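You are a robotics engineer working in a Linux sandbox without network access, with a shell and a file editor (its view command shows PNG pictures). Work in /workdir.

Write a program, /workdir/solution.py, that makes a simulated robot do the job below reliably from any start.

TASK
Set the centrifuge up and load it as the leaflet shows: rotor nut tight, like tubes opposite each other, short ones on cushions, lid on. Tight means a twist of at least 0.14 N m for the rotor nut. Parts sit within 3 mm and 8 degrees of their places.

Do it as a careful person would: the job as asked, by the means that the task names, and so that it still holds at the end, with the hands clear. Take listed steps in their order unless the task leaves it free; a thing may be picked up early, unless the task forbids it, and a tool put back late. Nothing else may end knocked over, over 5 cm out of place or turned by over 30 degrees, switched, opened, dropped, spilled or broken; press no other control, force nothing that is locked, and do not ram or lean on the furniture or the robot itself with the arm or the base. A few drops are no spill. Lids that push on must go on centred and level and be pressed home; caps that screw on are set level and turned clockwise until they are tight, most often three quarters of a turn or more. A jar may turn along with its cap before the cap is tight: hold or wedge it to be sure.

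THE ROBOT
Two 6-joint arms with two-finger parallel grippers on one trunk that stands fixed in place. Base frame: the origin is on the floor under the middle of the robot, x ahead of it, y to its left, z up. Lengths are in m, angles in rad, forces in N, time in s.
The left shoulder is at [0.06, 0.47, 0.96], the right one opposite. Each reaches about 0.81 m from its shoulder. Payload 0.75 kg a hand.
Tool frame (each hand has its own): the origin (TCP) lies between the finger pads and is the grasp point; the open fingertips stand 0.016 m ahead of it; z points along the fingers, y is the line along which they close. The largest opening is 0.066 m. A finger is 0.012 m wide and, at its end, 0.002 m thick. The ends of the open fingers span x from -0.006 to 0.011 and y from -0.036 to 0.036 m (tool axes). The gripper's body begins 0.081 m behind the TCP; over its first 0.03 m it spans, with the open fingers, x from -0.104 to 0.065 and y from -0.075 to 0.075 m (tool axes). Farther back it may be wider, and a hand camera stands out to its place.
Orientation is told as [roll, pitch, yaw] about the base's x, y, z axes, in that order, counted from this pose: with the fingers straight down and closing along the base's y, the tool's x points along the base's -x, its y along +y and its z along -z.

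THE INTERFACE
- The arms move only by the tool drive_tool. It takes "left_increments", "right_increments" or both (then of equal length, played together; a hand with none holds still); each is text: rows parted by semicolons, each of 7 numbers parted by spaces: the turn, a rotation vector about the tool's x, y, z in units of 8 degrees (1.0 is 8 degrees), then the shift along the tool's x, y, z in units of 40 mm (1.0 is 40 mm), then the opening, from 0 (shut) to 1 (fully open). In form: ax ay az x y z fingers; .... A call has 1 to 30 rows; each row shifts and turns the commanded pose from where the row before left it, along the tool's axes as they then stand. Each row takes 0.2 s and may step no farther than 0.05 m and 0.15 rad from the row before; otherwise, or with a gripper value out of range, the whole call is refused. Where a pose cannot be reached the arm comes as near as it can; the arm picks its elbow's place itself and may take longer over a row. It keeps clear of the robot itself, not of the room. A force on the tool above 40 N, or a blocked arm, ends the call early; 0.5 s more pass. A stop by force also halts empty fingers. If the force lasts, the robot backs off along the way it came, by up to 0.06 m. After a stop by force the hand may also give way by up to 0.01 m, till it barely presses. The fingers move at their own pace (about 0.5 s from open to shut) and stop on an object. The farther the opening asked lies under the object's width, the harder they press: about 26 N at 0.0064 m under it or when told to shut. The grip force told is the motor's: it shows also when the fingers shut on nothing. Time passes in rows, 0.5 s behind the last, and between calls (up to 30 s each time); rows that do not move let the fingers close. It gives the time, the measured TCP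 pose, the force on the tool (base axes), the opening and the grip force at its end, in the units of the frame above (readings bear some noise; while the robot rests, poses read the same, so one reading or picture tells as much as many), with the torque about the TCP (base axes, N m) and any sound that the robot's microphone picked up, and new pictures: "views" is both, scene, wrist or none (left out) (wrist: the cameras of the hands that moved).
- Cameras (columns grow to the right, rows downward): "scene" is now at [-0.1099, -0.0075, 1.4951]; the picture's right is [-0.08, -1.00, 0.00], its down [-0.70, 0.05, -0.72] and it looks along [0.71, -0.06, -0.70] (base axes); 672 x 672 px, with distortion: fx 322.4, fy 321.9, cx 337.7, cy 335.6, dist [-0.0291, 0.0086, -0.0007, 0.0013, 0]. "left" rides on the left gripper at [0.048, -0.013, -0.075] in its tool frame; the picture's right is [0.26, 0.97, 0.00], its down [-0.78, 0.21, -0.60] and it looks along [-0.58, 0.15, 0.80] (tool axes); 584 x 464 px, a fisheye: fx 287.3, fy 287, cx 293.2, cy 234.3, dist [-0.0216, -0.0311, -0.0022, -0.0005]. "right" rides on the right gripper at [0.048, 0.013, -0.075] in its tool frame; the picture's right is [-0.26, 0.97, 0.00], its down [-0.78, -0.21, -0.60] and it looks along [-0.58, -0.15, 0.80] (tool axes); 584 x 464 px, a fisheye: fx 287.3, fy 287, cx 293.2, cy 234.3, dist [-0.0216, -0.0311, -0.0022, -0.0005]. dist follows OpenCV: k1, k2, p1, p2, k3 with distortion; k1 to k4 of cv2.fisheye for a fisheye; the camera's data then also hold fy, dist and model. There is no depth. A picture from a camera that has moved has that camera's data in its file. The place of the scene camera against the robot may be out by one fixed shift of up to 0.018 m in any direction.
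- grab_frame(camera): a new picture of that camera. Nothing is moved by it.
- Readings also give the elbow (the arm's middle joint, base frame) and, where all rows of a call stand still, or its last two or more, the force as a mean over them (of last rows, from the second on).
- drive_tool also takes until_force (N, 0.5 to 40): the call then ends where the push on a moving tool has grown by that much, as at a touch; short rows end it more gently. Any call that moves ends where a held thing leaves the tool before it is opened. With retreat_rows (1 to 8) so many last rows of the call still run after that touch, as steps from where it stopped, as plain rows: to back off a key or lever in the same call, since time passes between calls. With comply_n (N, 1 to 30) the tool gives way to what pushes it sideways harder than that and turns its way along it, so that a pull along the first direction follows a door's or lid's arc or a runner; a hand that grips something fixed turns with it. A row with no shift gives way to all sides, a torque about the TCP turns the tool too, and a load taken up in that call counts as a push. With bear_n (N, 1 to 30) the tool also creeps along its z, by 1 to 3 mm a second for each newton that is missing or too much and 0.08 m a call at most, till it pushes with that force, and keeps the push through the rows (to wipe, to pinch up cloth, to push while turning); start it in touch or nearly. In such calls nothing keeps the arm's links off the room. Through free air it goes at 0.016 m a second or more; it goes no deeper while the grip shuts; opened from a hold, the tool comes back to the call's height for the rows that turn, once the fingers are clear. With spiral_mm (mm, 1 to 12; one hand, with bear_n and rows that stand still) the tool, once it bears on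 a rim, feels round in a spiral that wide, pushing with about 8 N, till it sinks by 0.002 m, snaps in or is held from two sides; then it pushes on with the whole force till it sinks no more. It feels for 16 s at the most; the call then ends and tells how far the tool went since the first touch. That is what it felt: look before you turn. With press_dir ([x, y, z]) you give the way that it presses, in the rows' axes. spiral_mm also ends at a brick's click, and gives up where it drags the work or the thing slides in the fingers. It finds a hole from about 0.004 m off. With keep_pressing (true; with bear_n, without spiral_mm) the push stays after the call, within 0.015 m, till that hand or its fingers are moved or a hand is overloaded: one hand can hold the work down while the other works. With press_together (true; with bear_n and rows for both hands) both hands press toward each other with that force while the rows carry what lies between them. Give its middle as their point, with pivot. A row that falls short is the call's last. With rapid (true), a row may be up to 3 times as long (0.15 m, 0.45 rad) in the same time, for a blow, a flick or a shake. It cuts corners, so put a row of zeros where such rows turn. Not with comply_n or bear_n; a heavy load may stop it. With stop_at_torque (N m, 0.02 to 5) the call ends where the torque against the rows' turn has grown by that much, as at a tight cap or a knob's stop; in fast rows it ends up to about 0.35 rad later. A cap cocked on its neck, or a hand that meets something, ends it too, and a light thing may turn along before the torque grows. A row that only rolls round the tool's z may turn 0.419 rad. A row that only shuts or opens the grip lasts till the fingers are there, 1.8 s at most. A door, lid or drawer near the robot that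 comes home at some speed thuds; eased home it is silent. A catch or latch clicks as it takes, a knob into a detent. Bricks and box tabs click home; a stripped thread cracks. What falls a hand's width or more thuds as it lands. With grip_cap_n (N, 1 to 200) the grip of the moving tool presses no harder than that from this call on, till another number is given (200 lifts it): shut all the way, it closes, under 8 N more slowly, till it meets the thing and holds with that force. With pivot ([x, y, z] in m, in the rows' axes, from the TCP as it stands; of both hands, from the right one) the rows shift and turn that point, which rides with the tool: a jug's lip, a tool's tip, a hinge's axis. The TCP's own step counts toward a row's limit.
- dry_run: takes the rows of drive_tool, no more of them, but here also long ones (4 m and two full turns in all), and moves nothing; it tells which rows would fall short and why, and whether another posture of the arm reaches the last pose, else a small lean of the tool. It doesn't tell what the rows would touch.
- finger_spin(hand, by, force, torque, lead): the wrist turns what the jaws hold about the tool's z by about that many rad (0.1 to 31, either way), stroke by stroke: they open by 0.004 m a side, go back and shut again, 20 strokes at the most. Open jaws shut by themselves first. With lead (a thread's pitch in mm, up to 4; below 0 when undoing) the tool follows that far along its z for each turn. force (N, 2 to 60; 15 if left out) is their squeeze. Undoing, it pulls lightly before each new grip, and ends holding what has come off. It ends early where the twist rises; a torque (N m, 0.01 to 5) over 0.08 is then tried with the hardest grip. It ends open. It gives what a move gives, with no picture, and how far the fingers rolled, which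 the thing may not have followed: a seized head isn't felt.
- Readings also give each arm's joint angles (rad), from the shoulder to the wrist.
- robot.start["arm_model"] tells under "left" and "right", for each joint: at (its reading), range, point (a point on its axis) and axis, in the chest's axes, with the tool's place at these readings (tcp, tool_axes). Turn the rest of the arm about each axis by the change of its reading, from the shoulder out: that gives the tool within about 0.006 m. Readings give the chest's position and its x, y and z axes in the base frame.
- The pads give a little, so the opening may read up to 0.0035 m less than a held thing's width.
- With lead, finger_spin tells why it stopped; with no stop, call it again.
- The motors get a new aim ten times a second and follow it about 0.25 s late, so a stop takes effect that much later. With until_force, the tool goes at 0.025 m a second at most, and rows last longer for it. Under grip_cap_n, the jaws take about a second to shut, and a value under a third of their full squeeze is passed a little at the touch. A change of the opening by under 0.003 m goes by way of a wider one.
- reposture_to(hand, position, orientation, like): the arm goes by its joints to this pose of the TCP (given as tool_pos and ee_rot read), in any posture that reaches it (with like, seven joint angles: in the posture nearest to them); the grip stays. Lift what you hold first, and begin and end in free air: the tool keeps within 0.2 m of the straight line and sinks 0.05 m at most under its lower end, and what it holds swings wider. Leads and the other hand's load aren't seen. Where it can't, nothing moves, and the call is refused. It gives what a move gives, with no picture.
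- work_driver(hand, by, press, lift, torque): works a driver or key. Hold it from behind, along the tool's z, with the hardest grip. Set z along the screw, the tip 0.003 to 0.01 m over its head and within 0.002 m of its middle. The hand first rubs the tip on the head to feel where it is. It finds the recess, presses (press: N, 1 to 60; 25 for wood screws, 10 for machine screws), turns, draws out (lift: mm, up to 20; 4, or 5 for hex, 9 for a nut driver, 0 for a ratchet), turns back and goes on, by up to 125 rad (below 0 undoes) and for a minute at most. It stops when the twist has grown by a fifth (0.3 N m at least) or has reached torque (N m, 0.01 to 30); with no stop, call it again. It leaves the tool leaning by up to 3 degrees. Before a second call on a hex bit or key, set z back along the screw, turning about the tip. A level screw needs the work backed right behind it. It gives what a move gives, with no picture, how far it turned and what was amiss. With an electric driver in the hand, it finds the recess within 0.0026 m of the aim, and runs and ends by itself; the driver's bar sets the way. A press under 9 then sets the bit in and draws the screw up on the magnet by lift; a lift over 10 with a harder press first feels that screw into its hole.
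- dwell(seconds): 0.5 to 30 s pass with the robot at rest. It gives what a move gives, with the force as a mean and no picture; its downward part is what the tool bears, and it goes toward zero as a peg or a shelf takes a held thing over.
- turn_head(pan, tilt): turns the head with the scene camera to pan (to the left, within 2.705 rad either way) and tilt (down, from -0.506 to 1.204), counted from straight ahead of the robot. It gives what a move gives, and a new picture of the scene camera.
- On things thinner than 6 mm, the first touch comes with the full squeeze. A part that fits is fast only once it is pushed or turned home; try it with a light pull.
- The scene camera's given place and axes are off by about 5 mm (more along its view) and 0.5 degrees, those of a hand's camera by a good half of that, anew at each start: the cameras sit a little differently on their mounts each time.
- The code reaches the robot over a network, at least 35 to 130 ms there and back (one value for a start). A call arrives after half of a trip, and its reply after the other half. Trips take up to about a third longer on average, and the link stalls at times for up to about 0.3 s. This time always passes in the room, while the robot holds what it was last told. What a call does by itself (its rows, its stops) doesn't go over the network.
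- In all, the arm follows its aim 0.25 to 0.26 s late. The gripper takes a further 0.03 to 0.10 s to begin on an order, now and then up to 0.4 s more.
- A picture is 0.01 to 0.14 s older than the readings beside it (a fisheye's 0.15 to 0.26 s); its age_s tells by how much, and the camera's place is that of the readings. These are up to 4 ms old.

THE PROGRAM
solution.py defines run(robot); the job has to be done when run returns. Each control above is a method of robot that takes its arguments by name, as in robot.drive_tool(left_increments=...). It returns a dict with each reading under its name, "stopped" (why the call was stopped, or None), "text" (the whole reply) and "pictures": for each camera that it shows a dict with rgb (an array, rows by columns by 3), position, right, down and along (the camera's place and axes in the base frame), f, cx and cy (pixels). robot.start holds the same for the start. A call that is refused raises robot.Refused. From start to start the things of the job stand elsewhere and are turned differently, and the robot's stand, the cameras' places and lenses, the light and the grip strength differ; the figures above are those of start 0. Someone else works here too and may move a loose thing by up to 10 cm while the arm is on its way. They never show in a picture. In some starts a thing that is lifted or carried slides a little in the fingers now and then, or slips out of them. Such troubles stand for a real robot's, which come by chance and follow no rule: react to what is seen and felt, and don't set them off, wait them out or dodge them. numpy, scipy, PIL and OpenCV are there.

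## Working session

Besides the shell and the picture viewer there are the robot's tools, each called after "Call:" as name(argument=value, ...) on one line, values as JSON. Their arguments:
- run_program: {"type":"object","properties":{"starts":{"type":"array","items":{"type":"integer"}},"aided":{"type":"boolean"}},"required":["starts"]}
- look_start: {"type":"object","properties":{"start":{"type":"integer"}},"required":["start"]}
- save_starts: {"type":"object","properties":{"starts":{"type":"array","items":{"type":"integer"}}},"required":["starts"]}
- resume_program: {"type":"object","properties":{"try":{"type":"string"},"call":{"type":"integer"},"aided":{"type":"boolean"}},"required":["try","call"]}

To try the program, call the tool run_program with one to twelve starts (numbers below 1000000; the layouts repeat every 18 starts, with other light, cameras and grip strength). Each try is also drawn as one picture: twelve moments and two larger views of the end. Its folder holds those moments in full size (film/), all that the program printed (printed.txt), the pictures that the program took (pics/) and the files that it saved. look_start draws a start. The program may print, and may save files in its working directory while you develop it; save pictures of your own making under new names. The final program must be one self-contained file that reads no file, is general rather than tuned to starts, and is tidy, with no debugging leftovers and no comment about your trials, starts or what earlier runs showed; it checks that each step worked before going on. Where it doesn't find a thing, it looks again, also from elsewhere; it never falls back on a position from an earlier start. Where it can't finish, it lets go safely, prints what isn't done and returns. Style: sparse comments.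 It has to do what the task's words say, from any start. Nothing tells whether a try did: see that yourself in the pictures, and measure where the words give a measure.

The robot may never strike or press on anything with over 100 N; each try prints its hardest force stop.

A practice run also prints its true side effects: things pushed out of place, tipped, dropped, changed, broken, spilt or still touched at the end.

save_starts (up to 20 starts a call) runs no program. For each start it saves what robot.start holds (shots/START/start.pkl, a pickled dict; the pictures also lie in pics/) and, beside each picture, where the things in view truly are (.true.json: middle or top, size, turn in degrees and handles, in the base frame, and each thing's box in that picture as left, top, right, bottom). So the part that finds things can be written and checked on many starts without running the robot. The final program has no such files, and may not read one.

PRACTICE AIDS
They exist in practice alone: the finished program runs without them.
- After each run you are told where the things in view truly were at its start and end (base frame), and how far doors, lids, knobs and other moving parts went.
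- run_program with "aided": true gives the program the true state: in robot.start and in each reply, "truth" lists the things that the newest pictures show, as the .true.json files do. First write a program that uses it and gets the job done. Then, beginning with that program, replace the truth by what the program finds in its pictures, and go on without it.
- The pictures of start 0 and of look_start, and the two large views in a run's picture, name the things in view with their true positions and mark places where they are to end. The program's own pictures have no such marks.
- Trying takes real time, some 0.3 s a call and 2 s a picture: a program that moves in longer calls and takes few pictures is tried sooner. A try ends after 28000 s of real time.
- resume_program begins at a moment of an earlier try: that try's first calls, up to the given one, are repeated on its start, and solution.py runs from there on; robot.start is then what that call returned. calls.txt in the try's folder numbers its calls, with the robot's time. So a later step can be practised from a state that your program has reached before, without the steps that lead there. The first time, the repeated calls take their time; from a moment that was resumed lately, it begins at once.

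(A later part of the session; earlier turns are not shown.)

Call:
run_program(starts=[88,74,82,98,84,86,87,107,81,77], aided=true)

```text
start 88: the program ran to its end; ended at 1348 s after 946 calls; force stops 2, the hardest at 40 N; side effects: none; picture: runs/034_start88/film.png
truly, at the start (base frame, m): centrifuge middle [0.416, -0.026, 0.794], turned -90.0 degrees; rotor middle [0.433, 0.278, 0.767], turned -89.0 degrees; tube sleeve middle [0.611, 0.205, 0.773], turned 176.0 degrees; yellow-capped tube middle [0.556, -0.258, 0.785], turned -89.0 degrees; tube sleeve middle [0.436, 0.42, 0.773], turned 149.0 degrees; purple-capped tube middle [0.557, -0.378, 0.785], turned -89.0 degrees; tube sleeve middle [0.312, 0.277, 0.777], turned -172.0 degrees; tube cushion middle [0.514, 0.428, 0.75], turned -73.0 degrees; short green-capped tube middle [0.646, -0.02, 0.771], turned 173.0 degrees; tube sleeve middle [0.631, 0.404, 0.773], turned -80.0 degrees; yellow-capped tube middle [0.557, -0.338, 0.785], turned -89.0 degrees; tube sleeve middle [0.694, 0.337, 0.773], turned -54.0 degrees; purple-capped tube middle [0.557, -0.298, 0.785], turned -89.0 degrees; tube sleeve middle [0.629, 0.122, 0.773], turned 99.0 degrees; tube cushion middle [0.559, 0.458, 0.75], turned -168.0 degrees; short green-capped tube middle [0.602, -0.194, 0.771], turned 132.0 degrees
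truly, at the end (base frame, m): centrifuge middle [0.388, -0.042, 0.794], turned -85.0 degrees; rotor middle [0.413, -0.04, 0.815], turned 156.0 degrees; tube sleeve middle [0.361, -0.077, 0.806], turned -162.0 degrees; yellow-capped tube middle [0.419, -0.097, 0.815], turned -100.0 degrees; tube sleeve middle [0.407, 0.024, 0.806], turned -10.0 degrees; purple-capped tube middle [0.466, -0.064, 0.816], turned 15.0 degrees; tube sleeve middle [0.355, -0.014, 0.806], turned 64.0 degrees; short green-capped tube middle [0.456, -0.009, 0.824], turned -103.0 degrees; tube sleeve middle [0.42, -0.103, 0.806], turned -144.0 degrees; yellow-capped tube middle [0.408, 0.018, 0.816], turned -149.0 degrees; tube sleeve middle [0.465, -0.002, 0.806], turned -137.0 degrees; purple-capped tube middle [0.361, -0.016, 0.815], turned -86.0 degrees; tube sleeve middle [0.471, -0.066, 0.806], turned 146.0 degrees; short green-capped tube middle [0.371, -0.07, 0.824], turned 149.0 degrees; centrifuge lid middle [0.414, -0.039, 0.864], turned -140.0 degrees; rotor nut middle [0.413, -0.04, 0.841], turned 121.0 degrees
The centrifuge is set up and loaded.

start 74: the program ran to its end; ended at 1188 s after 898 calls; force stops 0; side effects: none; picture: runs/034_start74/film.png
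truly, at the start (base frame, m): centrifuge middle [0.435, 0.057, 0.794], turned -94.0 degrees; damper ring middle [0.619, 0.264, 0.745], turned 121.0 degrees; rotor middle [0.415, 0.384, 0.767], turned -90.0 degrees; tube sleeve middle [0.696, 0.525, 0.773], turned -141.0 degrees; yellow-capped tube middle [0.563, -0.155, 0.785], turned -90.0 degrees; tube sleeve middle [0.547, 0.354, 0.777], turned -121.0 degrees; purple-capped tube middle [0.563, -0.275, 0.785], turned -90.0 degrees; tube sleeve middle [0.61, 0.512, 0.773], turned -96.0 degrees; tube cushion middle [0.304, 0.31, 0.754], turned -64.0 degrees; short green-capped tube middle [0.74, -0.263, 0.771], turned -4.0 degrees; tube sleeve middle [0.647, 0.029, 0.773], turned 36.0 degrees; yellow-capped tube middle [0.563, -0.235, 0.785], turned -90.0 degrees; tube sleeve middle [0.382, 0.498, 0.773], turned 94.0 degrees; purple-capped tube middle [0.563, -0.195, 0.785], turned -90.0 degrees; tube sleeve middle [0.269, 0.369, 0.777], turned -142.0 degrees; tube cushion middle [0.594, 0.449, 0.75], turned 143.0 degrees
truly, at the end (base frame, m): centrifuge middle [0.401, 0.06, 0.794], turned -94.0 degrees; rotor middle [0.426, 0.058, 0.815], turned -156.0 degrees; tube sleeve middle [0.374, 0.095, 0.806], turned 161.0 degrees; yellow-capped tube middle [0.421, 0.001, 0.815], turned -16.0 degrees; tube sleeve middle [0.368, 0.031, 0.806], turned -104.0 degrees; purple-capped tube middle [0.379, 0.091, 0.815], turned -40.0 degrees; tube sleeve middle [0.484, 0.084, 0.806], turned 149.0 degrees; short green-capped tube middle [0.379, 0.036, 0.824], turned 23.0 degrees; tube sleeve middle [0.42, -0.005, 0.806], turned 63.0 degrees; yellow-capped tube middle [0.432, 0.115, 0.816], turned -48.0 degrees; tube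 sleeve middle [0.478, 0.021, 0.806], turned -91.0 degrees; purple-capped tube middle [0.473, 0.025, 0.815], turned -87.0 degrees; tube sleeve middle [0.432, 0.122, 0.806], turned -81.0 degrees; short green-capped tube middle [0.474, 0.08, 0.824], turned 134.0 degrees; centrifuge lid middle [0.428, 0.057, 0.864], turned -169.0 degrees; rotor nut middle [0.426, 0.058, 0.841], turned 97.0 degrees
The centrifuge is set up and loaded.

start 82: the program ran to its end; ended at 1058 s after 793 calls; force stops 0; side effects: none; picture: runs/034_start82/film.png
truly, at the start (base frame, m): centrifuge middle [0.418, -0.049, 0.794], turned -89.0 degrees; damper ring middle [0.425, 0.156, 0.749], turned 82.0 degrees; rotor middle [0.44, 0.285, 0.767], turned -90.0 degrees; tube sleeve middle [0.651, 0.319, 0.773], turned 32.0 degrees; yellow-capped tube middle [0.563, -0.255, 0.785], turned -90.0 degrees; tube sleeve middle [0.402, 0.428, 0.773], turned -148.0 degrees; purple-capped tube middle [0.563, -0.375, 0.785], turned -90.0 degrees; tube sleeve middle [0.646, 0.126, 0.773], turned 85.0 degrees; tube cushion middle [0.561, 0.216, 0.754], turned -113.0 degrees; short green-capped tube middle [0.607, -0.4, 0.771], turned -92.0 degrees; tube sleeve middle [0.359, 0.171, 0.777], turned 83.0 degrees; yellow-capped tube middle [0.563, -0.335, 0.785], turned -90.0 degrees; tube sleeve middle [0.648, 0.26, 0.773], turned 41.0 degrees; purple-capped tube middle [0.563, -0.295, 0.785], turned -90.0 degrees; tube sleeve middle [0.663, -0.098, 0.773], turned 170.0 degrees; short green-capped tube middle [0.603, -0.311, 0.771], turned 37.0 degrees
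truly, at the end (base frame, m): centrifuge middle [0.418, -0.05, 0.794], turned -89.0 degrees; rotor middle [0.443, -0.05, 0.815], turned -26.0 degrees; tube sleeve middle [0.447, -0.114, 0.806], turned -28.0 degrees; yellow-capped tube middle [0.391, -0.025, 0.815], turned -110.0 degrees; tube sleeve middle [0.438, 0.014, 0.806], turned 64.0 degrees; purple-capped tube middle [0.491, -0.018, 0.815], turned 69.0 degrees; tube sleeve middle [0.389, -0.086, 0.806], turned 102.0 degrees; short green-capped tube middle [0.446, -0.102, 0.824], turned -90.0 degrees; tube sleeve middle [0.5, -0.079, 0.806], turned 107.0 degrees; yellow-capped tube middle [0.494, -0.076, 0.815], turned 2.0 degrees; tube sleeve middle [0.496, -0.015, 0.806], turned -50.0 degrees; purple-capped tube middle [0.395, -0.082, 0.815], turned -120.0 degrees; tube sleeve middle [0.385, -0.022, 0.806], turned 130.0 degrees; short green-capped tube middle [0.439, 0.002, 0.824], turned -18.0 degrees; centrifuge lid middle [0.443, -0.049, 0.864], turned -73.0 degrees; rotor nut middle [0.443, -0.05, 0.841], turned 17.0 degrees
the cushion is not where it was
The centrifuge is set up and loaded.

start 98: the program ran to its end; ended at 1199 s after 886 calls; force stops 0; side effects: none; picture: runs/034_start98/film.png
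truly, at the start (base frame, m): centrifuge middle [0.423, -0.015, 0.794], turned -87.0 degrees; damper ring middle [0.565, 0.503, 0.745], turned -7.0 degrees; rotor middle [0.44, 0.285, 0.767], turned -90.0 degrees; tube sleeve middle [0.651, 0.138, 0.773], turned -103.0 degrees; yellow-capped tube middle [0.555, -0.228, 0.785], turned -87.0 degrees; tube sleeve middle [0.439, 0.149, 0.777], turned -8.0 degrees; purple-capped tube middle [0.56, -0.348, 0.785], turned -87.0 degrees; tube sleeve middle [0.537, 0.169, 0.777], turned 119.0 degrees; tube cushion middle [0.261, 0.22, 0.75], turned 29.0 degrees; short green-capped tube middle [0.541, -0.549, 0.771], turned -114.0 degrees; tube sleeve middle [0.616, 0.192, 0.773], turned 167.0 degrees; yellow-capped tube middle [0.559, -0.308, 0.785], turned -87.0 degrees; tube sleeve middle [0.607, 0.33, 0.773], turned -85.0 degrees; purple-capped tube middle [0.557, -0.268, 0.785], turned -87.0 degrees; tube sleeve middle [0.517, 0.433, 0.773], turned 31.0 degrees; short green-capped tube middle [0.62, -0.164, 0.771], turned 143.0 degrees
truly, at the end (base frame, m): centrifuge middle [0.422, -0.016, 0.794], turned -87.0 degrees; rotor middle [0.446, -0.015, 0.815], turned -27.0 degrees; tube sleeve middle [0.393, -0.05, 0.806], turned -86.0 degrees; yellow-capped tube middle [0.395, 0.011, 0.816], turned -59.0 degrees; tube sleeve middle [0.503, -0.044, 0.806], turned 5.0 degrees; purple-capped tube middle [0.398, -0.046, 0.815], turned 38.0 degrees; tube sleeve middle [0.45, -0.079, 0.806], turned 65.0 degrees; short green-capped tube middle [0.443, 0.037, 0.824], turned -101.0 degrees; tube sleeve middle [0.5, 0.019, 0.806], turned 92.0 degrees; yellow-capped tube middle [0.498, -0.041, 0.815], turned 1.0 degrees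; tube sleeve middle [0.443, 0.049, 0.806], turned 178.0 degrees; purple-capped tube middle [0.494, 0.016, 0.815], turned -66.0 degrees; tube sleeve middle [0.389, 0.014, 0.806], turned -103.0 degrees; short green-capped tube middle [0.449, -0.067, 0.824], turned 168.0 degrees; centrifuge lid middle [0.448, -0.014, 0.864], turned -69.0 degrees; rotor nut middle [0.447, -0.015, 0.841], turned 163.0 degrees
the cushion is not where it was
the cushion is not where it was
the cushion is not where it was
The centrifuge is set up and loaded.

start 84: the program ran to its end; ended at 1073 s after 800 calls; force stops 0; side effects: none; picture: runs/034_start84/film.png
truly, at the start (base frame, m): centrifuge middle [0.42, -0.052, 0.794], turned -89.0 degrees; damper ring middle [0.465, 0.428, 0.745], turned 14.0 degrees; rotor middle [0.413, 0.264, 0.767], turned -90.0 degrees; tube sleeve middle [0.671, 0.371, 0.773], turned 115.0 degrees; yellow-capped tube middle [0.555, -0.256, 0.785], turned -88.0 degrees; tube sleeve middle [0.636, 0.081, 0.773], turned 87.0 degrees; purple-capped tube middle [0.56, -0.376, 0.785], turned -88.0 degrees; tube sleeve middle [0.627, 0.004, 0.773], turned 100.0 degrees; tube cushion middle [0.52, 0.158, 0.754], turned -122.0 degrees; short green-capped tube middle [0.607, -0.274, 0.771], turned -156.0 degrees; tube sleeve middle [0.651, 0.303, 0.773], turned 87.0 degrees; yellow-capped tube middle [0.558, -0.336, 0.785], turned -88.0 degrees; tube sleeve middle [0.689, 0.232, 0.773], turned -17.0 degrees; purple-capped tube middle [0.556, -0.296, 0.785], turned -88.0 degrees; tube sleeve middle [0.594, 0.353, 0.773], turned 154.0 degrees; tube cushion middle [0.518, 0.226, 0.754], turned -86.0 degrees
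truly, at the end (base frame, m): centrifuge middle [0.399, -0.053, 0.794], turned -89.0 degrees; rotor middle [0.423, -0.052, 0.815], turned 150.0 degrees; tube sleeve middle [0.423, -0.116, 0.806], turned 11.0 degrees; yellow-capped tube middle [0.374, -0.081, 0.816], turned 1.0 degrees; tube sleeve middle [0.368, -0.084, 0.806], turned 107.0 degrees; purple-capped tube middle [0.423, -0.11, 0.816], turned -108.0 degrees; tube sleeve middle [0.423, 0.012, 0.806], turned 108.0 degrees; short green-capped tube middle [0.378, -0.026, 0.824], turned -157.0 degrees; tube sleeve middle [0.368, -0.021, 0.806], turned 22.0 degrees; yellow-capped tube middle [0.473, -0.023, 0.815], turned 64.0 degrees; tube sleeve middle [0.479, -0.019, 0.806], turned -97.0 degrees; purple-capped tube middle [0.423, 0.005, 0.815], turned -154.0 degrees; tube sleeve middle [0.479, -0.084, 0.806], turned 133.0 degrees; short green-capped tube middle [0.469, -0.078, 0.824], turned -169.0 degrees; centrifuge lid middle [0.424, -0.051, 0.864], turned -56.0 degrees; rotor nut middle [0.424, -0.052, 0.841], turned -155.0 degrees
The centrifuge is set up and loaded.

start 86: the program ran to its end; ended at 1087 s after 778 calls; force stops 0; side effects: none; picture: runs/034_start86/film.png
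truly, at the start (base frame, m): centrifuge middle [0.422, -0.034, 0.794], turned -85.0 degrees; damper ring middle [0.487, 0.429, 0.745], turned 27.0 degrees; rotor middle [0.425, 0.279, 0.767], turned -88.0 degrees; tube sleeve middle [0.645, 0.221, 0.773], turned 41.0 degrees; yellow-capped tube middle [0.563, -0.255, 0.785], turned -90.0 degrees; tube sleeve middle [0.302, 0.253, 0.777], turned 20.0 degrees; purple-capped tube middle [0.563, -0.375, 0.785], turned -90.0 degrees; tube sleeve middle [0.319, 0.383, 0.773], turned -16.0 degrees; tube cushion middle [0.6, 0.314, 0.746], turned 94.0 degrees; short green-capped tube middle [0.671, -0.165, 0.771], turned 49.0 degrees; tube sleeve middle [0.617, 0.38, 0.773], turned -167.0 degrees; yellow-capped tube middle [0.563, -0.335, 0.785], turned -90.0 degrees; tube sleeve middle [0.312, 0.154, 0.777], turned -104.0 degrees; purple-capped tube middle [0.563, -0.295, 0.785], turned -90.0 degrees; tube sleeve middle [0.654, 0.16, 0.773], turned 112.0 degrees; tube cushion middle [0.274, 0.349, 0.754], turned 69.0 degrees
truly, at the end (base frame, m): centrifuge middle [0.422, -0.034, 0.794], turned -85.0 degrees; rotor middle [0.447, -0.032, 0.815], turned 156.0 degrees; tube sleeve middle [0.395, -0.069, 0.806], turned 58.0 degrees; yellow-capped tube middle [0.4, -0.065, 0.815], turned -129.0 degrees; tube sleeve middle [0.505, -0.058, 0.806], turned 38.0 degrees; purple-capped tube middle [0.453, -0.089, 0.815], turned -4.0 degrees; tube sleeve middle [0.441, 0.032, 0.806], turned -143.0 degrees; short green-capped tube middle [0.495, -0.053, 0.824], turned 121.0 degrees; tube sleeve middle [0.453, -0.095, 0.806], turned 118.0 degrees; yellow-capped tube middle [0.494, 0.002, 0.815], turned -40.0 degrees; tube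 sleeve middle [0.389, -0.005, 0.806], turned -144.0 degrees; purple-capped tube middle [0.442, 0.025, 0.815], turned -147.0 degrees; tube sleeve middle [0.499, 0.006, 0.806], turned 55.0 degrees; short green-capped tube middle [0.4, -0.01, 0.824], turned 17.0 degrees; centrifuge lid middle [0.449, -0.031, 0.864], turned -54.0 degrees; rotor nut middle [0.447, -0.032, 0.841], turned -86.0 degrees
The centrifuge is set up and loaded.

start 87: the program ran to its end; ended at 1182 s after 870 calls; force stops 0; side effects: none; picture: runs/034_start87/film.png
truly, at the start (base frame, m): centrifuge middle [0.435, -0.025, 0.794], turned -90.0 degrees; rotor middle [0.372, 0.443, 0.763], turned 87.0 degrees; tube sleeve middle [0.531, 0.208, 0.777], turned -44.0 degrees; yellow-capped tube middle [0.562, -0.25, 0.785], turned -94.0 degrees; tube sleeve middle [0.626, 0.262, 0.773], turned -144.0 degrees; purple-capped tube middle [0.553, -0.37, 0.785], turned -94.0 degrees; tube sleeve middle [0.704, 0.32, 0.773], turned -127.0 degrees; tube cushion middle [0.652, 0.351, 0.75], turned 92.0 degrees; short green-capped tube middle [0.642, -0.108, 0.771], turned -151.0 degrees; tube sleeve middle [0.627, 0.086, 0.773], turned 40.0 degrees; yellow-capped tube middle [0.556, -0.33, 0.785], turned -94.0 degrees; tube sleeve middle [0.485, 0.238, 0.777], turned -98.0 degrees; purple-capped tube middle [0.559, -0.29, 0.785], turned -94.0 degrees; tube sleeve middle [0.363, 0.145, 0.777], turned 69.0 degrees; tube cushion middle [0.311, 0.164, 0.754], turned 154.0 degrees; short green-capped tube middle [0.637, -0.348, 0.771], turned 9.0 degrees
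truly, at the end (base frame, m): centrifuge middle [0.413, -0.026, 0.794], turned -87.0 degrees; rotor middle [0.438, -0.025, 0.815], turned -86.0 degrees; tube sleeve middle [0.433, 0.039, 0.806], turned -10.0 degrees; yellow-capped tube middle [0.443, -0.082, 0.816], turned -142.0 degrees; tube sleeve middle [0.491, 0.012, 0.806], turned 125.0 degrees; purple-capped tube middle [0.49, -0.049, 0.815], turned 4.0 degrees; tube sleeve middle [0.385, -0.061, 0.806], turned -128.0 degrees; short green-capped tube middle [0.395, -0.054, 0.824], turned -166.0 degrees; tube sleeve middle [0.38, 0.003, 0.806], turned 49.0 degrees; yellow-capped tube middle [0.434, 0.033, 0.816], turned -163.0 degrees; tube sleeve middle [0.496, -0.052, 0.806], turned -112.0 degrees; purple-capped tube middle [0.386, 0.001, 0.816], turned -85.0 degrees; tube sleeve middle [0.443, -0.088, 0.806], turned 15.0 degrees; short green-capped tube middle [0.481, 0.005, 0.824], turned 156.0 degrees; centrifuge lid middle [0.439, -0.024, 0.864], turned 1.0 degrees; rotor nut middle [0.438, -0.025, 0.841], turned -85.0 degrees
the rotor nut is not where it was
The centrifuge is set up and loaded.

start 107: the program ran to its end; ended at 1444 s after 1050 calls; force stops 0; side effects: none; picture: runs/034_start107/film.png
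truly, at the start (base frame, m): centrifuge middle [0.417, 0.075, 0.794], turned -96.0 degrees; damper ring middle [0.594, 0.521, 0.745], turned 25.0 degrees; rotor middle [0.44, 0.385, 0.767], turned -90.0 degrees; tube sleeve middle [0.66, 0.289, 0.773], turned -49.0 degrees; yellow-capped tube middle [0.563, -0.155, 0.785], turned -90.0 degrees; tube sleeve middle [0.458, 0.552, 0.773], turned -35.0 degrees; purple-capped tube middle [0.563, -0.275, 0.785], turned -90.0 degrees; tube sleeve middle [0.389, 0.513, 0.773], turned -158.0 degrees; tube cushion middle [0.481, 0.281, 0.754], turned -105.0 degrees; short green-capped tube middle [0.645, 0.197, 0.771], turned 132.0 degrees; tube sleeve middle [0.637, 0.39, 0.773], turned 86.0 degrees; yellow-capped tube middle [0.563, -0.235, 0.785], turned -90.0 degrees; tube sleeve middle [0.325, 0.26, 0.777], turned -95.0 degrees; purple-capped tube middle [0.563, -0.195, 0.785], turned -90.0 degrees; tube sleeve middle [0.658, -0.009, 0.773], turned 109.0 degrees; tube cushion middle [0.259, 0.263, 0.75], turned -95.0 degrees
truly, at the end (base frame, m): centrifuge middle [0.396, 0.078, 0.794], turned -92.0 degrees; rotor middle [0.421, 0.077, 0.815], turned -150.0 degrees; tube sleeve middle [0.366, 0.109, 0.806], turned -89.0 degrees; yellow-capped tube middle [0.422, 0.02, 0.816], turned -16.0 degrees; tube sleeve middle [0.366, 0.045, 0.806], turned -58.0 degrees; purple-capped tube middle [0.471, 0.049, 0.815], turned 36.0 degrees; tube sleeve middle [0.477, 0.109, 0.806], turned 59.0 degrees; short green-capped tube middle [0.376, 0.051, 0.824], turned 134.0 degrees; tube sleeve middle [0.42, 0.141, 0.806], turned 25.0 degrees; yellow-capped tube middle [0.42, 0.135, 0.815], turned -38.0 degrees; tube sleeve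 middle [0.476, 0.045, 0.806], turned 131.0 degrees; purple-capped tube middle [0.371, 0.106, 0.815], turned -55.0 degrees; tube sleeve middle [0.422, 0.013, 0.806], turned 54.0 degrees; short green-capped tube middle [0.466, 0.103, 0.824], turned 128.0 degrees; centrifuge lid middle [0.421, 0.076, 0.864], turned 38.0 degrees; rotor nut middle [0.421, 0.077, 0.841], turned -90.0 degrees
the sleeve slipped out of the fingers
the sleeve would not go in
The centrifuge is set up and loaded.

start 81: the program ran to its end; ended at 1385 s after 1011 calls; force stops 0; side effects: none; picture: runs/034_start81/film.png
truly, at the start (base frame, m): centrifuge middle [0.405, -0.143, 0.794], turned -87.0 degrees; damper ring middle [0.628, -0.034, 0.745], turned -59.0 degrees; rotor middle [0.44, 0.185, 0.767], turned -90.0 degrees; tube sleeve middle [0.34, 0.075, 0.777], turned -112.0 degrees; yellow-capped tube middle [0.563, -0.355, 0.785], turned -90.0 degrees; tube sleeve middle [0.294, 0.131, 0.777], turned 135.0 degrees; purple-capped tube middle [0.563, -0.475, 0.785], turned -90.0 degrees; tube sleeve middle [0.632, 0.066, 0.773], turned 5.0 degrees; tube cushion middle [0.458, 0.329, 0.75], turned -71.0 degrees; short green-capped tube middle [0.66, -0.263, 0.771], turned -81.0 degrees; tube sleeve middle [0.406, 0.333, 0.773], turned -55.0 degrees; yellow-capped tube middle [0.563, -0.435, 0.785], turned -90.0 degrees; tube sleeve middle [0.497, 0.371, 0.773], turned 81.0 degrees; purple-capped tube middle [0.563, -0.395, 0.785], turned -90.0 degrees; tube sleeve middle [0.489, 0.02, 0.773], turned -132.0 degrees; tube cushion middle [0.434, 0.054, 0.754], turned 163.0 degrees
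truly, at the end (base frame, m): centrifuge middle [0.369, -0.144, 0.794], turned -87.0 degrees; rotor middle [0.394, -0.143, 0.815], turned 156.0 degrees; tube sleeve middle [0.452, -0.169, 0.806], turned -56.0 degrees; yellow-capped tube middle [0.388, -0.086, 0.815], turned -145.0 degrees; tube sleeve middle [0.4, -0.207, 0.806], turned 136.0 degrees; purple-capped tube middle [0.446, -0.167, 0.815], turned 26.0 degrees; tube sleeve middle [0.342, -0.18, 0.806], turned 54.0 degrees; short green-capped tube middle [0.351, -0.173, 0.824], turned -64.0 degrees; tube sleeve middle [0.388, -0.079, 0.806], turned 157.0 degrees; yellow-capped tube middle [0.4, -0.2, 0.816], turned -20.0 degrees; tube sleeve middle [0.336, -0.117, 0.806], turned -47.0 degrees; purple-capped tube middle [0.342, -0.119, 0.815], turned -90.0 degrees; tube sleeve middle [0.446, -0.106, 0.806], turned -123.0 degrees; short green-capped tube middle [0.436, -0.113, 0.824], turned 178.0 degrees; centrifuge lid middle [0.394, -0.142, 0.864], turned -57.0 degrees; rotor nut middle [0.394, -0.143, 0.841], turned -90.0 degrees
The centrifuge is set up and loaded.

start 77: the program ran to its end; ended at 1116 s after 778 calls; force stops 0; side effects: none; picture: runs/034_start77/film.png
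truly, at the start (base frame, m): centrifuge middle [0.423, -0.047, 0.794], turned -87.0 degrees; damper ring middle [0.66, 0.316, 0.745], turned -91.0 degrees; rotor middle [0.387, 0.403, 0.765], turned -29.0 degrees; tube sleeve middle [0.424, 0.187, 0.777], turned -139.0 degrees; yellow-capped tube middle [0.563, -0.255, 0.785], turned -90.0 degrees; tube sleeve middle [0.682, 0.45, 0.773], turned 142.0 degrees; purple-capped tube middle [0.563, -0.375, 0.785], turned -90.0 degrees; tube sleeve middle [0.268, 0.255, 0.773], turned 107.0 degrees; tube cushion middle [0.55, 0.395, 0.75], turned -23.0 degrees; short green-capped tube middle [0.718, -0.274, 0.771], turned 65.0 degrees; tube sleeve middle [0.607, 0.328, 0.773], turned -42.0 degrees; yellow-capped tube middle [0.563, -0.335, 0.785], turned -90.0 degrees; tube sleeve middle [0.635, 0.205, 0.773], turned 32.0 degrees; purple-capped tube middle [0.563, -0.295, 0.785], turned -90.0 degrees; tube sleeve middle [0.622, -0.062, 0.773], turned -21.0 degrees; tube cushion middle [0.52, 0.176, 0.754], turned 75.0 degrees
truly, at the end (base frame, m): centrifuge middle [0.402, -0.046, 0.794], turned -86.0 degrees; rotor middle [0.428, -0.044, 0.815], turned 153.0 degrees; tube sleeve middle [0.484, -0.073, 0.806], turned -116.0 degrees; yellow-capped tube middle [0.376, -0.018, 0.815], turned -93.0 degrees; tube sleeve middle [0.374, -0.079, 0.806], turned 122.0 degrees; purple-capped tube middle [0.476, -0.013, 0.816], turned 59.0 degrees; tube sleeve middle [0.424, 0.02, 0.806], turned 179.0 degrees; short green-capped tube middle [0.43, -0.096, 0.824], turned 117.0 degrees; tube sleeve middle [0.431, -0.108, 0.806], turned -121.0 degrees; yellow-capped tube middle [0.479, -0.07, 0.815], turned 4.0 degrees;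 tube sleeve middle [0.481, -0.009, 0.806], turned -12.0 degrees; purple-capped tube middle [0.38, -0.075, 0.815], turned -134.0 degrees; tube sleeve middle [0.37, -0.015, 0.806], turned -124.0 degrees; short green-capped tube middle [0.425, 0.008, 0.824], turned 9.0 degrees; centrifuge lid middle [0.428, -0.043, 0.864], turned -70.0 degrees; rotor nut middle [0.427, -0.044, 0.841], turned 90.0 degrees
The centrifuge is set up and loaded.
```

```bash
cd /workdir; ls; wc -l src/*; cat mk.sh; ls runs | tail -15
```

```text
__pycache__
dev
lg.sh
mk.sh
pics
runs
shots
solution.py
src
src_030
src_031
src_032
src_033
src_034
src_old1
src_old2
src_old3
start0
v
   147 src/p1_geom.py
   276 src/p2_vision.py
   248 src/p3_things.py
   211 src/p4_arm.py
   179 src/p5_bench.py
   346 src/p6_plan.py
   315 src/p7_see.py
   326 src/p8_job.py
   341 src/p9_job.py
  2389 total
#!/bin/bash
cd /workdir; cat src/p*.py dev/dbg.py dev/rec.py $@ > solution.py; python3 -m py_compile solution.py && python3 -m pyflakes solution.py 2>/dev/null | head
033_start82
033_start84
033_start85
033_start88
033_start98
034_start107
034_start74
034_start77
034_start81
034_start82
034_start84
034_start86
034_start87
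034_start88
034_start98
```

```bash
cd /workdir; cat src/p1_geom.py src/p2_vision.py
```

```text
"""Sets up and loads a bench centrifuge with two arms and their hand cameras.

Poses are 4x4 matrices in the base frame. A part's origin is the middle of its foot, its z runs up its axis.
"""
import contextlib
import copy
import itertools

import cv2
import numpy as np
from scipy.optimize import least_squares, linear_sum_assignment
from scipy.spatial.distance import cdist
from scipy.spatial.transform import Rotation

MM = 0.001
DEG = np.pi / 180
TABLE, HALF_TABLE, TABLE_EDGE = 0.74, 0.70, 0.23
UP = np.array([0.0, 0.0, 1.0])


class Trouble(Exception):
    """A step that did not work out."""


class Missing(Exception):
    """A thing that no search has turned up."""


# ---------------------------------------------------------------- poses

def move(x, y=None, z=None):
    v = np.asarray(x, float) if y is None else np.stack(np.broadcast_arrays(x, y, z), -1)
    T = np.tile(np.eye(4), v.shape[:-1] + (1, 1))
    T[..., :3, 3] = v
    return T


def turn(i, j, angle):
    T = np.tile(np.eye(4), np.shape(angle) + (1, 1))
    T[..., i, i] = T[..., j, j] = np.cos(angle)
    T[..., j, i] = np.sin(angle)
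    T[..., i, j] = -T[..., j, i]
    return T


def rx(angle):
    return turn(1, 2, angle)


def ry(angle):
    return turn(2, 0, angle)


def rz(angle):
    return turn(0, 1, angle)


def inv(T):
    return np.linalg.inv(T)


def pos(T):
    return T[..., :3, 3]


def axis(T):
    return T[..., :3, 2]


def norm(v):
    return np.linalg.norm(v, axis=-1)


def unit(v):
    return np.asarray(v, float) / (norm(v)[..., None] + 1e-12)


def wrap(angle, period=2 * np.pi):
    return (angle + period / 2) % period - period / 2


def carry(T, points):
    return np.asarray(points, float) @ np.swapaxes(T[..., :3, :3], -1, -2) + (T[..., None, :3, 3] if T.ndim > 2 else pos(T))


def twist(v):
    T = move(v[3:])
    T[:3, :3] = cv2.Rodrigues(np.array(v[:3], float))[0]
    return T


def untwist(T):
    return np.concatenate([Rotation.from_matrix(T[..., :3, :3]).as_rotvec(), pos(T)], -1)


def heading(T):
    return np.arctan2(T[1, 0], T[0, 0])


def level(T):
    """A pose set flat on the table."""
    return move(*pos(T)[:2], TABLE) @ rz(heading(T))


def along(point, direction):
    """The pose at a point with its z along a direction and its y level."""
    d = unit(direction)
    return move(point) @ rz(np.arctan2(d[1], d[0])) @ ry(np.arccos(np.clip(d[2], -1, 1)))


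def aim(azimuth, tilt):
    """Fingers pointing down, then tilted toward an azimuth; the hand camera is on the low side."""
    return rz(azimuth) @ ry(np.pi - np.asarray(tilt, float))


# ---------------------------------------------------------------- kinematics

SHOULDER = {'left': np.array([0.06, 0.47, 0.96]), 'right': np.array([0.06, -0.47, 0.96])}
MIRROR = {'left': -1, 'right': 1}
UPPER, FORE, HAND = np.array([0.05955, 0, 0.3]), 0.3, 0.1997
CRANK = np.arctan2(UPPER[0], UPPER[2])
LOW = np.array([-2.9, -1.7, CRANK + 0.1, -2.9, 0.15, -2.93])
HIGH = np.array([2.9, 1.205, 2.9, 2.9, 2.15, 2.93])


def forward(side, q):
    m, q = MIRROR[side], np.moveaxis(np.asarray(q, float), -1, 0)
    return (move(SHOULDER[side]) @ rz(m * q[0]) @ ry(q[1]) @ move(UPPER) @ ry(q[2]) @ move(0, 0, FORE)
            @ rz(m * q[3]) @ ry(q[4]) @ rz(m * q[5]) @ move(0, 0, HAND))


def inverse(side, T):
    """Joint angles for a pose; out of reach, the elbow's angle goes on falling below its limit."""
    m, upper = MIRROR[side], norm(UPPER)
    d = pos(T) - HAND * axis(T) - SHOULDER[side]
    c = (norm(d) ** 2 - upper ** 2 - FORE ** 2) / (2 * upper * FORE)
    bend = np.arccos(np.clip(c, -1, 1))
    pan = np.arctan2(d[..., 1], d[..., 0])
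    lift = (np.arctan2(norm(d[..., :2]), d[..., 2]) - CRANK
            - np.arctan2(FORE * np.sin(bend), upper + FORE * np.cos(bend)))
    W = ry(-lift - bend - CRANK) @ rz(-pan) @ T
    return np.stack([m * pan, lift, bend + CRANK - 5 * np.maximum(c - 1, 0), m * np.arctan2(W[..., 1, 2], W[..., 0, 2]),
                     np.arccos(np.clip(W[..., 2, 2], -1, 1)), m * np.arctan2(W[..., 2, 1], -W[..., 2, 0])], -1)


def slack(q):
    return np.minimum(q - LOW, HIGH - q).min(-1)


# ---------------------------------------------------------------- outlines
# An outline has a row for each point: place, direction of travel, and the mix of log colours that is higher on its left.

ANY, DARK = np.zeros(3), np.full(3, -1 / 3)
RED, BLUE, ORANGE = np.array([1, -1, 0]), np.array([-0.5, -0.5, 1]), np.array([1, 0, -1])
YELLOW, PURPLE, GREEN = np.array([0.5, 0.5, -1]), np.array([0.5, -1, 0.5]), np.array([-0.5, 1, -0.5])


def hoop(radius, z, count, colour):
    a = np.arange(count) * 2 * np.pi / count
    c, s, o = np.cos(a), np.sin(a), np.zeros(count)
    return np.column_stack([radius * c, radius * s, o + z, -s, c, o, np.tile(colour, (count, 1))])


def line(a, b, count, colour):
    a, b, t = np.array(a, float), np.array(b, float), (np.arange(count)[:, None] + 0.5) / count
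    return np.column_stack([a + t * (b - a), np.tile([*unit(b - a), *colour], (count, 1))])


def placed(T, outline):
    return np.column_stack([carry(T, outline[:, :3]), outline[:, 3:6] @ T[:3, :3].T, outline[:, 6:]])


def behind(points, eye, radius, z0, z1):
    """Which points an upright cylinder at the origin hides from the eye."""
    P = points[:, :3]
    d = eye - P
    t = (np.array([[z0], [z1]]) - P[:, 2]) / np.where(abs(d[:, 2]) < 1e-9, 1e-9, d[:, 2])
    enter, leave = np.clip(t.min(0), 0, 1), np.clip(t.max(0), 0, 1)
    nearest = np.clip(-(P[:, :2] * d[:, :2]).sum(1) / ((d[:, :2] ** 2).sum(1) + 1e-12), enter, leave)
    return (leave > enter) & (norm(P[:, :2] + nearest[:, None] * d[:, :2]) < radius)


def seen_through(points, eye, radius, z):
    P = points[:, :3]
    crossing = P + ((z - P[:, 2]) / (eye[2] - P[:, 2]))[:, None] * (eye - P)
    return norm(crossing[:, :2]) < radius


def cylinder(eye, radius, z0, z1, colour):
    count = int(np.clip(radius / 0.0004, 20, 60))
    top, foot = hoop(radius, z1, count, colour), hoop(radius, z0, count, colour)
    foot[:, 3:6] *= -1
    rims = []
    for rim, faces_eye in ((top, eye[2] > z1), (foot, eye[2] < z0)):
        rim[:, 3:6] *= 1 if faces_eye else -1
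        rims.append(rim[(rim[:, :2] @ eye[:2] < radius ** 2) == faces_eye])
    away = norm(eye[:2])
    if away > 1.3 * radius:
        for sign, za, zb in ((1, z0, z1), (-1, z1, z0)):
            a = np.arctan2(eye[1], eye[0]) + sign * np.arccos(radius / away)
            x, y = radius * np.cos(a), radius * np.sin(a)
            rims.append(line([x, y, za], [x, y, zb], int((z1 - z0) / 0.003) + 2, colour))
    return np.vstack(rims)


def stack(cylinders, marks=()):
    """The outline of cylinders on one axis, with rings marked on their top faces."""
    def outline(eye):
        found = []
        for i, piece in enumerate(cylinders):
            E = cylinder(eye, *piece)
            for radius, z0, z1, _ in cylinders[:i] + cylinders[i + 1:]:
                E = E[~behind(E, eye, radius + 0.3 * MM, z0 - 0.3 * MM, z1 + 0.3 * MM)]
            found.append(E)
        found += [hoop(radius, z, 20, colour) for radius, z, colour in marks if eye[2] - z > 0.35 * norm(eye)]
        return np.vstack(found)
    return outline


# ---------------------------------------------------------------- pictures

SHADES = 0.36, 0.45, 0.57


class Blob:
    """The middle and the half axes of a convex patch in a picture."""

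    def __init__(self, points):
        m = cv2.moments(cv2.convexHull(np.asarray(points, np.float32)))
        self.area = m['m00'] + 1e-9
        self.middle = np.array([m['m10'], m['m01']]) / self.area
        values, vectors = np.linalg.eigh(np.array([[m['mu20'], m['mu11']], [m['mu11'], m['mu02']]]) / self.area)
        self.axes = vectors * (2 * np.sqrt(abs(values))) @ vectors.T


class View:
    def __init__(self, picture, white=1.0):
        self.rgb = cv2.GaussianBlur(picture['rgb'].astype(np.float32) / np.float32(white), (0, 0), 0.7)
        self.size = np.array(self.rgb.shape[1::-1])
        self.fisheye, self.k = picture['model'] == 'fisheye', np.array(picture['dist'], float)
        self.f, self.c = np.array([picture['f'], picture['fy']]), np.array([picture['cx'], picture['cy']])
        u, _, vt = np.linalg.svd(np.column_stack([picture['right'], picture['down'], picture['along']]))
        self.T = move(picture['position'])
        self.T[:3, :3] = u @ vt
        self.blind = np.ones(self.rgb.shape[:2], np.uint8)
        self.blind[3:-3, 3:-3] = 0
        if self.fisheye:
            rows, columns = np.indices(self.blind.shape)
            self.blind[np.hypot(columns - self.c[0], rows - self.c[1]) > 280] = 1
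        self.exposure = np.percentile(self.rgb[::4, ::4].max(2)[self.blind[::4, ::4] == 0], 80)
        self.slopes, self.patches = None, {}

    def lens(self, X):
        k = self.k
        if self.fisheye:
            r = np.hypot(X[..., 0], X[..., 1]) + 1e-12
            t = np.minimum(np.arctan2(r, X[..., 2]), 1.3)
            return X[..., :2] * (t * np.polyval([*k[::-1], 1], t * t) / r)[..., None] * self.f + self.c
        x, y = np.moveaxis(np.clip(X[..., :2] / np.maximum(X[..., 2:], 1e-3), -2, 2), -1, 0)
        r2 = x * x + y * y
        d = np.polyval([k[4], k[1], k[0], 1], r2)
        return np.stack([x * d + 2 * k[2] * x * y + k[3] * (r2 + 2 * x * x),
                         y * d + 2 * k[3] * x * y + k[2] * (r2 + 2 * y * y)], -1) * self.f + self.c

    def project(self, points):
        return self.lens((points - pos(self.T)) @ self.T[:3, :3])

    def ray(self, uv):
        m = (np.asarray(uv, float) - self.c) / self.f
        guess = m.copy()
        for _ in range(10):
            r = norm(guess)[..., None] + 1e-12
            X = np.concatenate([guess * np.sin(r) / r, np.cos(r)] if self.fisheye else [guess, r * 0 + 1], -1)
            guess = guess + m - (self.lens(X) - self.c) / self.f
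        return unit(X) @ self.T[:3, :3].T

    def on_level(self, uv, z):
        d = self.ray(uv)
        return pos(self.T) + d * ((z - self.T[2, 3]) / np.minimum(d[..., 2:], -1e-3))

    def at(self, image, uv):
        i = np.clip(np.rint(uv).astype(int), 0, self.size - 1)
        return image[i[..., 1], i[..., 0]]

    def paint(self, image, hulls, grow=0):
        for points in hulls:
            hull = cv2.convexHull(np.rint(self.project(points) * 8).astype(np.int32))
            cv2.fillConvexPoly(image, hull, 1, shift=3)
            if grow:
                cv2.polylines(image, [hull], True, 1, 2 * grow + 1, shift=3)
        return image

    def mask(self, hue, shade=0.5):
        """Where the picture has a hue (in degrees from red toward blue) or, for None, is darker than a shade of grey."""
        log = np.log(self.rgb + 14)
        strength, angle = cv2.cartToPolar(log[..., 0] - log[..., 1], log[..., 2] - log[..., 1])
        if hue is None:
            grey, width = cv2.max(cv2.max(self.rgb[..., 0], self.rgb[..., 1]), self.rgb[..., 2]), 31 if self.fisheye else 7
            around = cv2.morphologyEx(cv2.resize(grey, None, fx=0.25, fy=0.25), cv2.MORPH_CLOSE, np.ones((width, width)))
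            grey = grey / np.clip(cv2.resize(around, tuple(self.size)), 1, self.exposure)
            found = (grey < shade) & (strength < 0.3) & (self.blind == 0)
            labels = cv2.connectedComponents(found.astype(np.uint8))[1]
            return (np.bincount(labels[found & (grey < 0.82 * shade)], minlength=labels.max() + 1) > 1)[labels]
        return (np.cos(angle - hue * DEG) > np.cos(22 * DEG)) & (strength > (0.42 if hue > 90 else 0.27)) & (self.blind == 0)

    def blobs(self, hue):
        if hue not in self.patches:
            masks = [self.mask(hue, shade) for shade in SHADES] if hue is None else [self.mask(hue)]
            contours = [c for mask in masks for c in cv2.findContours(mask.astype(np.uint8), cv2.RETR_LIST, cv2.CHAIN_APPROX_SIMPLE)[0]]
            self.patches[hue] = [Blob((c + [[0.4, 0], [-0.4, 0], [0, 0.4], [0, -0.4]]).reshape(-1, 2))
                                 for c in contours if cv2.contourArea(c, True) < -5]
        return self.patches[hue]

    def within(self, blob, hue):
        """The blobs whose middles lie in a blob."""
        return {b for b in self.blobs(hue) if norm(np.linalg.solve(blob.axes, b.middle - blob.middle)) < 1}

    def normals(self, E):
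        uv = self.project(E[:, :3])
        t = unit(self.project(E[:, :3] + 1e-4 * E[:, 3:6]) - uv)
        return uv, np.column_stack([-t[:, 1], t[:, 0]])

    def outline(self, shape, T):
        E = placed(T, shape(carry(inv(T), pos(self.T))))
        return E[self.at(self.blind, self.project(E[:, :3])) == 0]

    def without(self, hulls):
        """The same picture, blind where some things stand in the way."""
        view = copy.copy(self)
        view.blind, view.slopes, view.patches = self.paint(self.blind.copy(), hulls, 2), None, {}
        return view

    def snap(self, uv, normal, colour, span):
        """The offset along each normal to the nearest strong edge of the right kind, and whether there is one."""
        s = np.arange(-span - 2.5, span + 2.51, 0.5)
        where = (uv[:, None] + s[:, None] * normal[:, None]).astype(np.float32)
        rgb = cv2.remap(self.rgb, where, None, cv2.INTER_CUBIC, borderMode=cv2.BORDER_REPLICATE)
        log = np.log(np.maximum(rgb, 0) + 14)
        fall, s, i = log[:, :-2] - log[:, 2:], s[1:-1], np.arange(len(uv))
        fall = np.where(colour.any(1)[:, None], (fall * colour[:, None]).sum(2), abs(fall).mean(2))
        peak, inner = np.zeros_like(fall), fall[:, 3:-3]
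        peak[:, 3:-3] = inner * ((inner >= fall[:, 4:-2]) & (inner >= fall[:, 2:-4]))
        j = np.clip((np.minimum(peak, 0.2) * np.exp(-0.75 * (s / span) ** 2)).argmax(1), 3, len(s) - 4)
        strong, steep = peak[i, j] > 0.03, norm(rgb[:, 2:] - rgb[:, :-2])
        j += np.stack([steep[i, j + k] for k in range(-2, 3)]).argmax(0) - 2
        a, b, c = steep[i, j - 1], steep[i, j], steep[i, j + 1]
        offset = s[j] + 0.5 * np.clip(0.5 * (a - c) / np.minimum(a - 2 * b + c, -1e-6), -1, 1)
        return offset, strong & (self.at(self.blind, uv + offset[:, None] * normal) == 0)

    def agreement(self, E, motions, by_length):
        """How well an outline lies on blurred edges of the picture after each of many rigid motions.

        By length, each pixel of the outline gains on an edge and loses off one."""
        if self.slopes is None:
            log = cv2.GaussianBlur(np.log(self.rgb + 14), (0, 0), 2.0 if self.fisheye else 1.2)
            self.slopes = np.stack(np.gradient(log, axis=(1, 0)), 2) * (self.blind == 0)[..., None, None]
        points = carry(motions, E[:, :3])
        uv = self.project(points)
        run = self.project(points + 1e-4 * (carry(motions, E[:, 3:6]) - pos(motions)[:, None])) - uv
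        slope, t = self.at(self.slopes, uv), unit(run)
        fall = slope[..., 0, :] * t[..., 1:] - slope[..., 1, :] * t[..., :1]
        fall = np.where(E[:, 6:].any(1), (fall * E[:, 6:]).sum(-1), abs(fall).mean(-1) * (1 if by_length else 0.6))
        if by_length:
            return ((0.08 * np.tanh(fall / 0.08) - 0.02) * norm(run) / 0.3).sum(1)
        return np.clip(fall, -0.04, 0.06).sum(1)


def grid(*ranges):
    """All twists made of the given values for the three turns and three shifts."""
    v = np.array(list(itertools.product(*map(np.atleast_1d, ranges))), float)
    T = move(v[:, 3:])
    T[:, :3, :3] = Rotation.from_rotvec(v[:, :3]).as_matrix()
    return T


def steps(reach, step):
    return np.arange(-round(reach / step), round(reach / step) + 1) * step


def search(views, shape, T, twists, about=None, sigma=None):
    """The best of many poses round a given one; with sigma, far ones must earn their distance."""
    about = T if about is None else about
    if not views:
        return T
    motions = about @ twists @ inv(about)
    outlines = [view.outline(shape, T) for view in views]
    stride = 1 + sum(map(len, outlines)) // 130 if len(motions) > 2000 and sigma is None else 1
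    score = np.concatenate([sum(view.agreement(E[::stride], motions[i:i + 1000], sigma is not None) for view, E in zip(views, outlines))
                            for i in range(0, len(motions), 1000)])
    if sigma is not None:
        score -= 0.07 * ((untwist(twists) / sigma) ** 2).sum(1)
    return motions[score.argmax()] @ T


def fit(views, shape, T, sigma, about=None, spans=(6, 4, 3, 2, 2), prior=None):
    """Moves a shape onto the edges in the pictures. Returns its pose and the share of its outline that was matched."""
    prior = T if prior is None else prior
    about = prior if about is None else about
    sigma, rest = np.maximum(sigma, 1e-6), inv(about) @ prior
    x, matched = untwist(inv(about) @ T @ inv(rest)), 0.0
    for span in spans:
        T = about @ twist(x) @ rest
        nudges = np.array([about @ twist(x + d) @ rest @ inv(T) for d in 1e-5 * np.eye(6)])
        J, r, visible = [np.zeros((0, 6))], [np.zeros(0)], 0
        for view in views:
            E = view.outline(shape, T)
            if len(E):
                uv, normal = view.normals(E)
                offset, found = view.snap(uv, normal, E[:, 6:], span)
                J.append(((view.project(carry(nudges, E[:, :3])) - uv) * normal).sum(2).T[found] / 1e-5)
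                r.append(offset[found])
                visible += len(E)
        J, r, d = np.vstack(J), np.concatenate(r), np.zeros(6)
        for k in range(6):
            w = 4 / (1 + ((J @ d - r) / max(0.7, span / (1 + k / 2))) ** 2) ** 2
            d = np.linalg.solve(J.T @ (J * w[:, None]) + np.diag(sigma ** -2), J.T @ (w * r) - x / sigma ** 2)
        x = x + d
        matched = (abs(J @ d - r) < 1).sum() / max(visible, 15)
    return about @ twist(x) @ rest, matched


def spread(turns, shifts):
    return np.concatenate([np.broadcast_to(turns, 3) * DEG, np.broadcast_to(shifts, 3) * MM])
```

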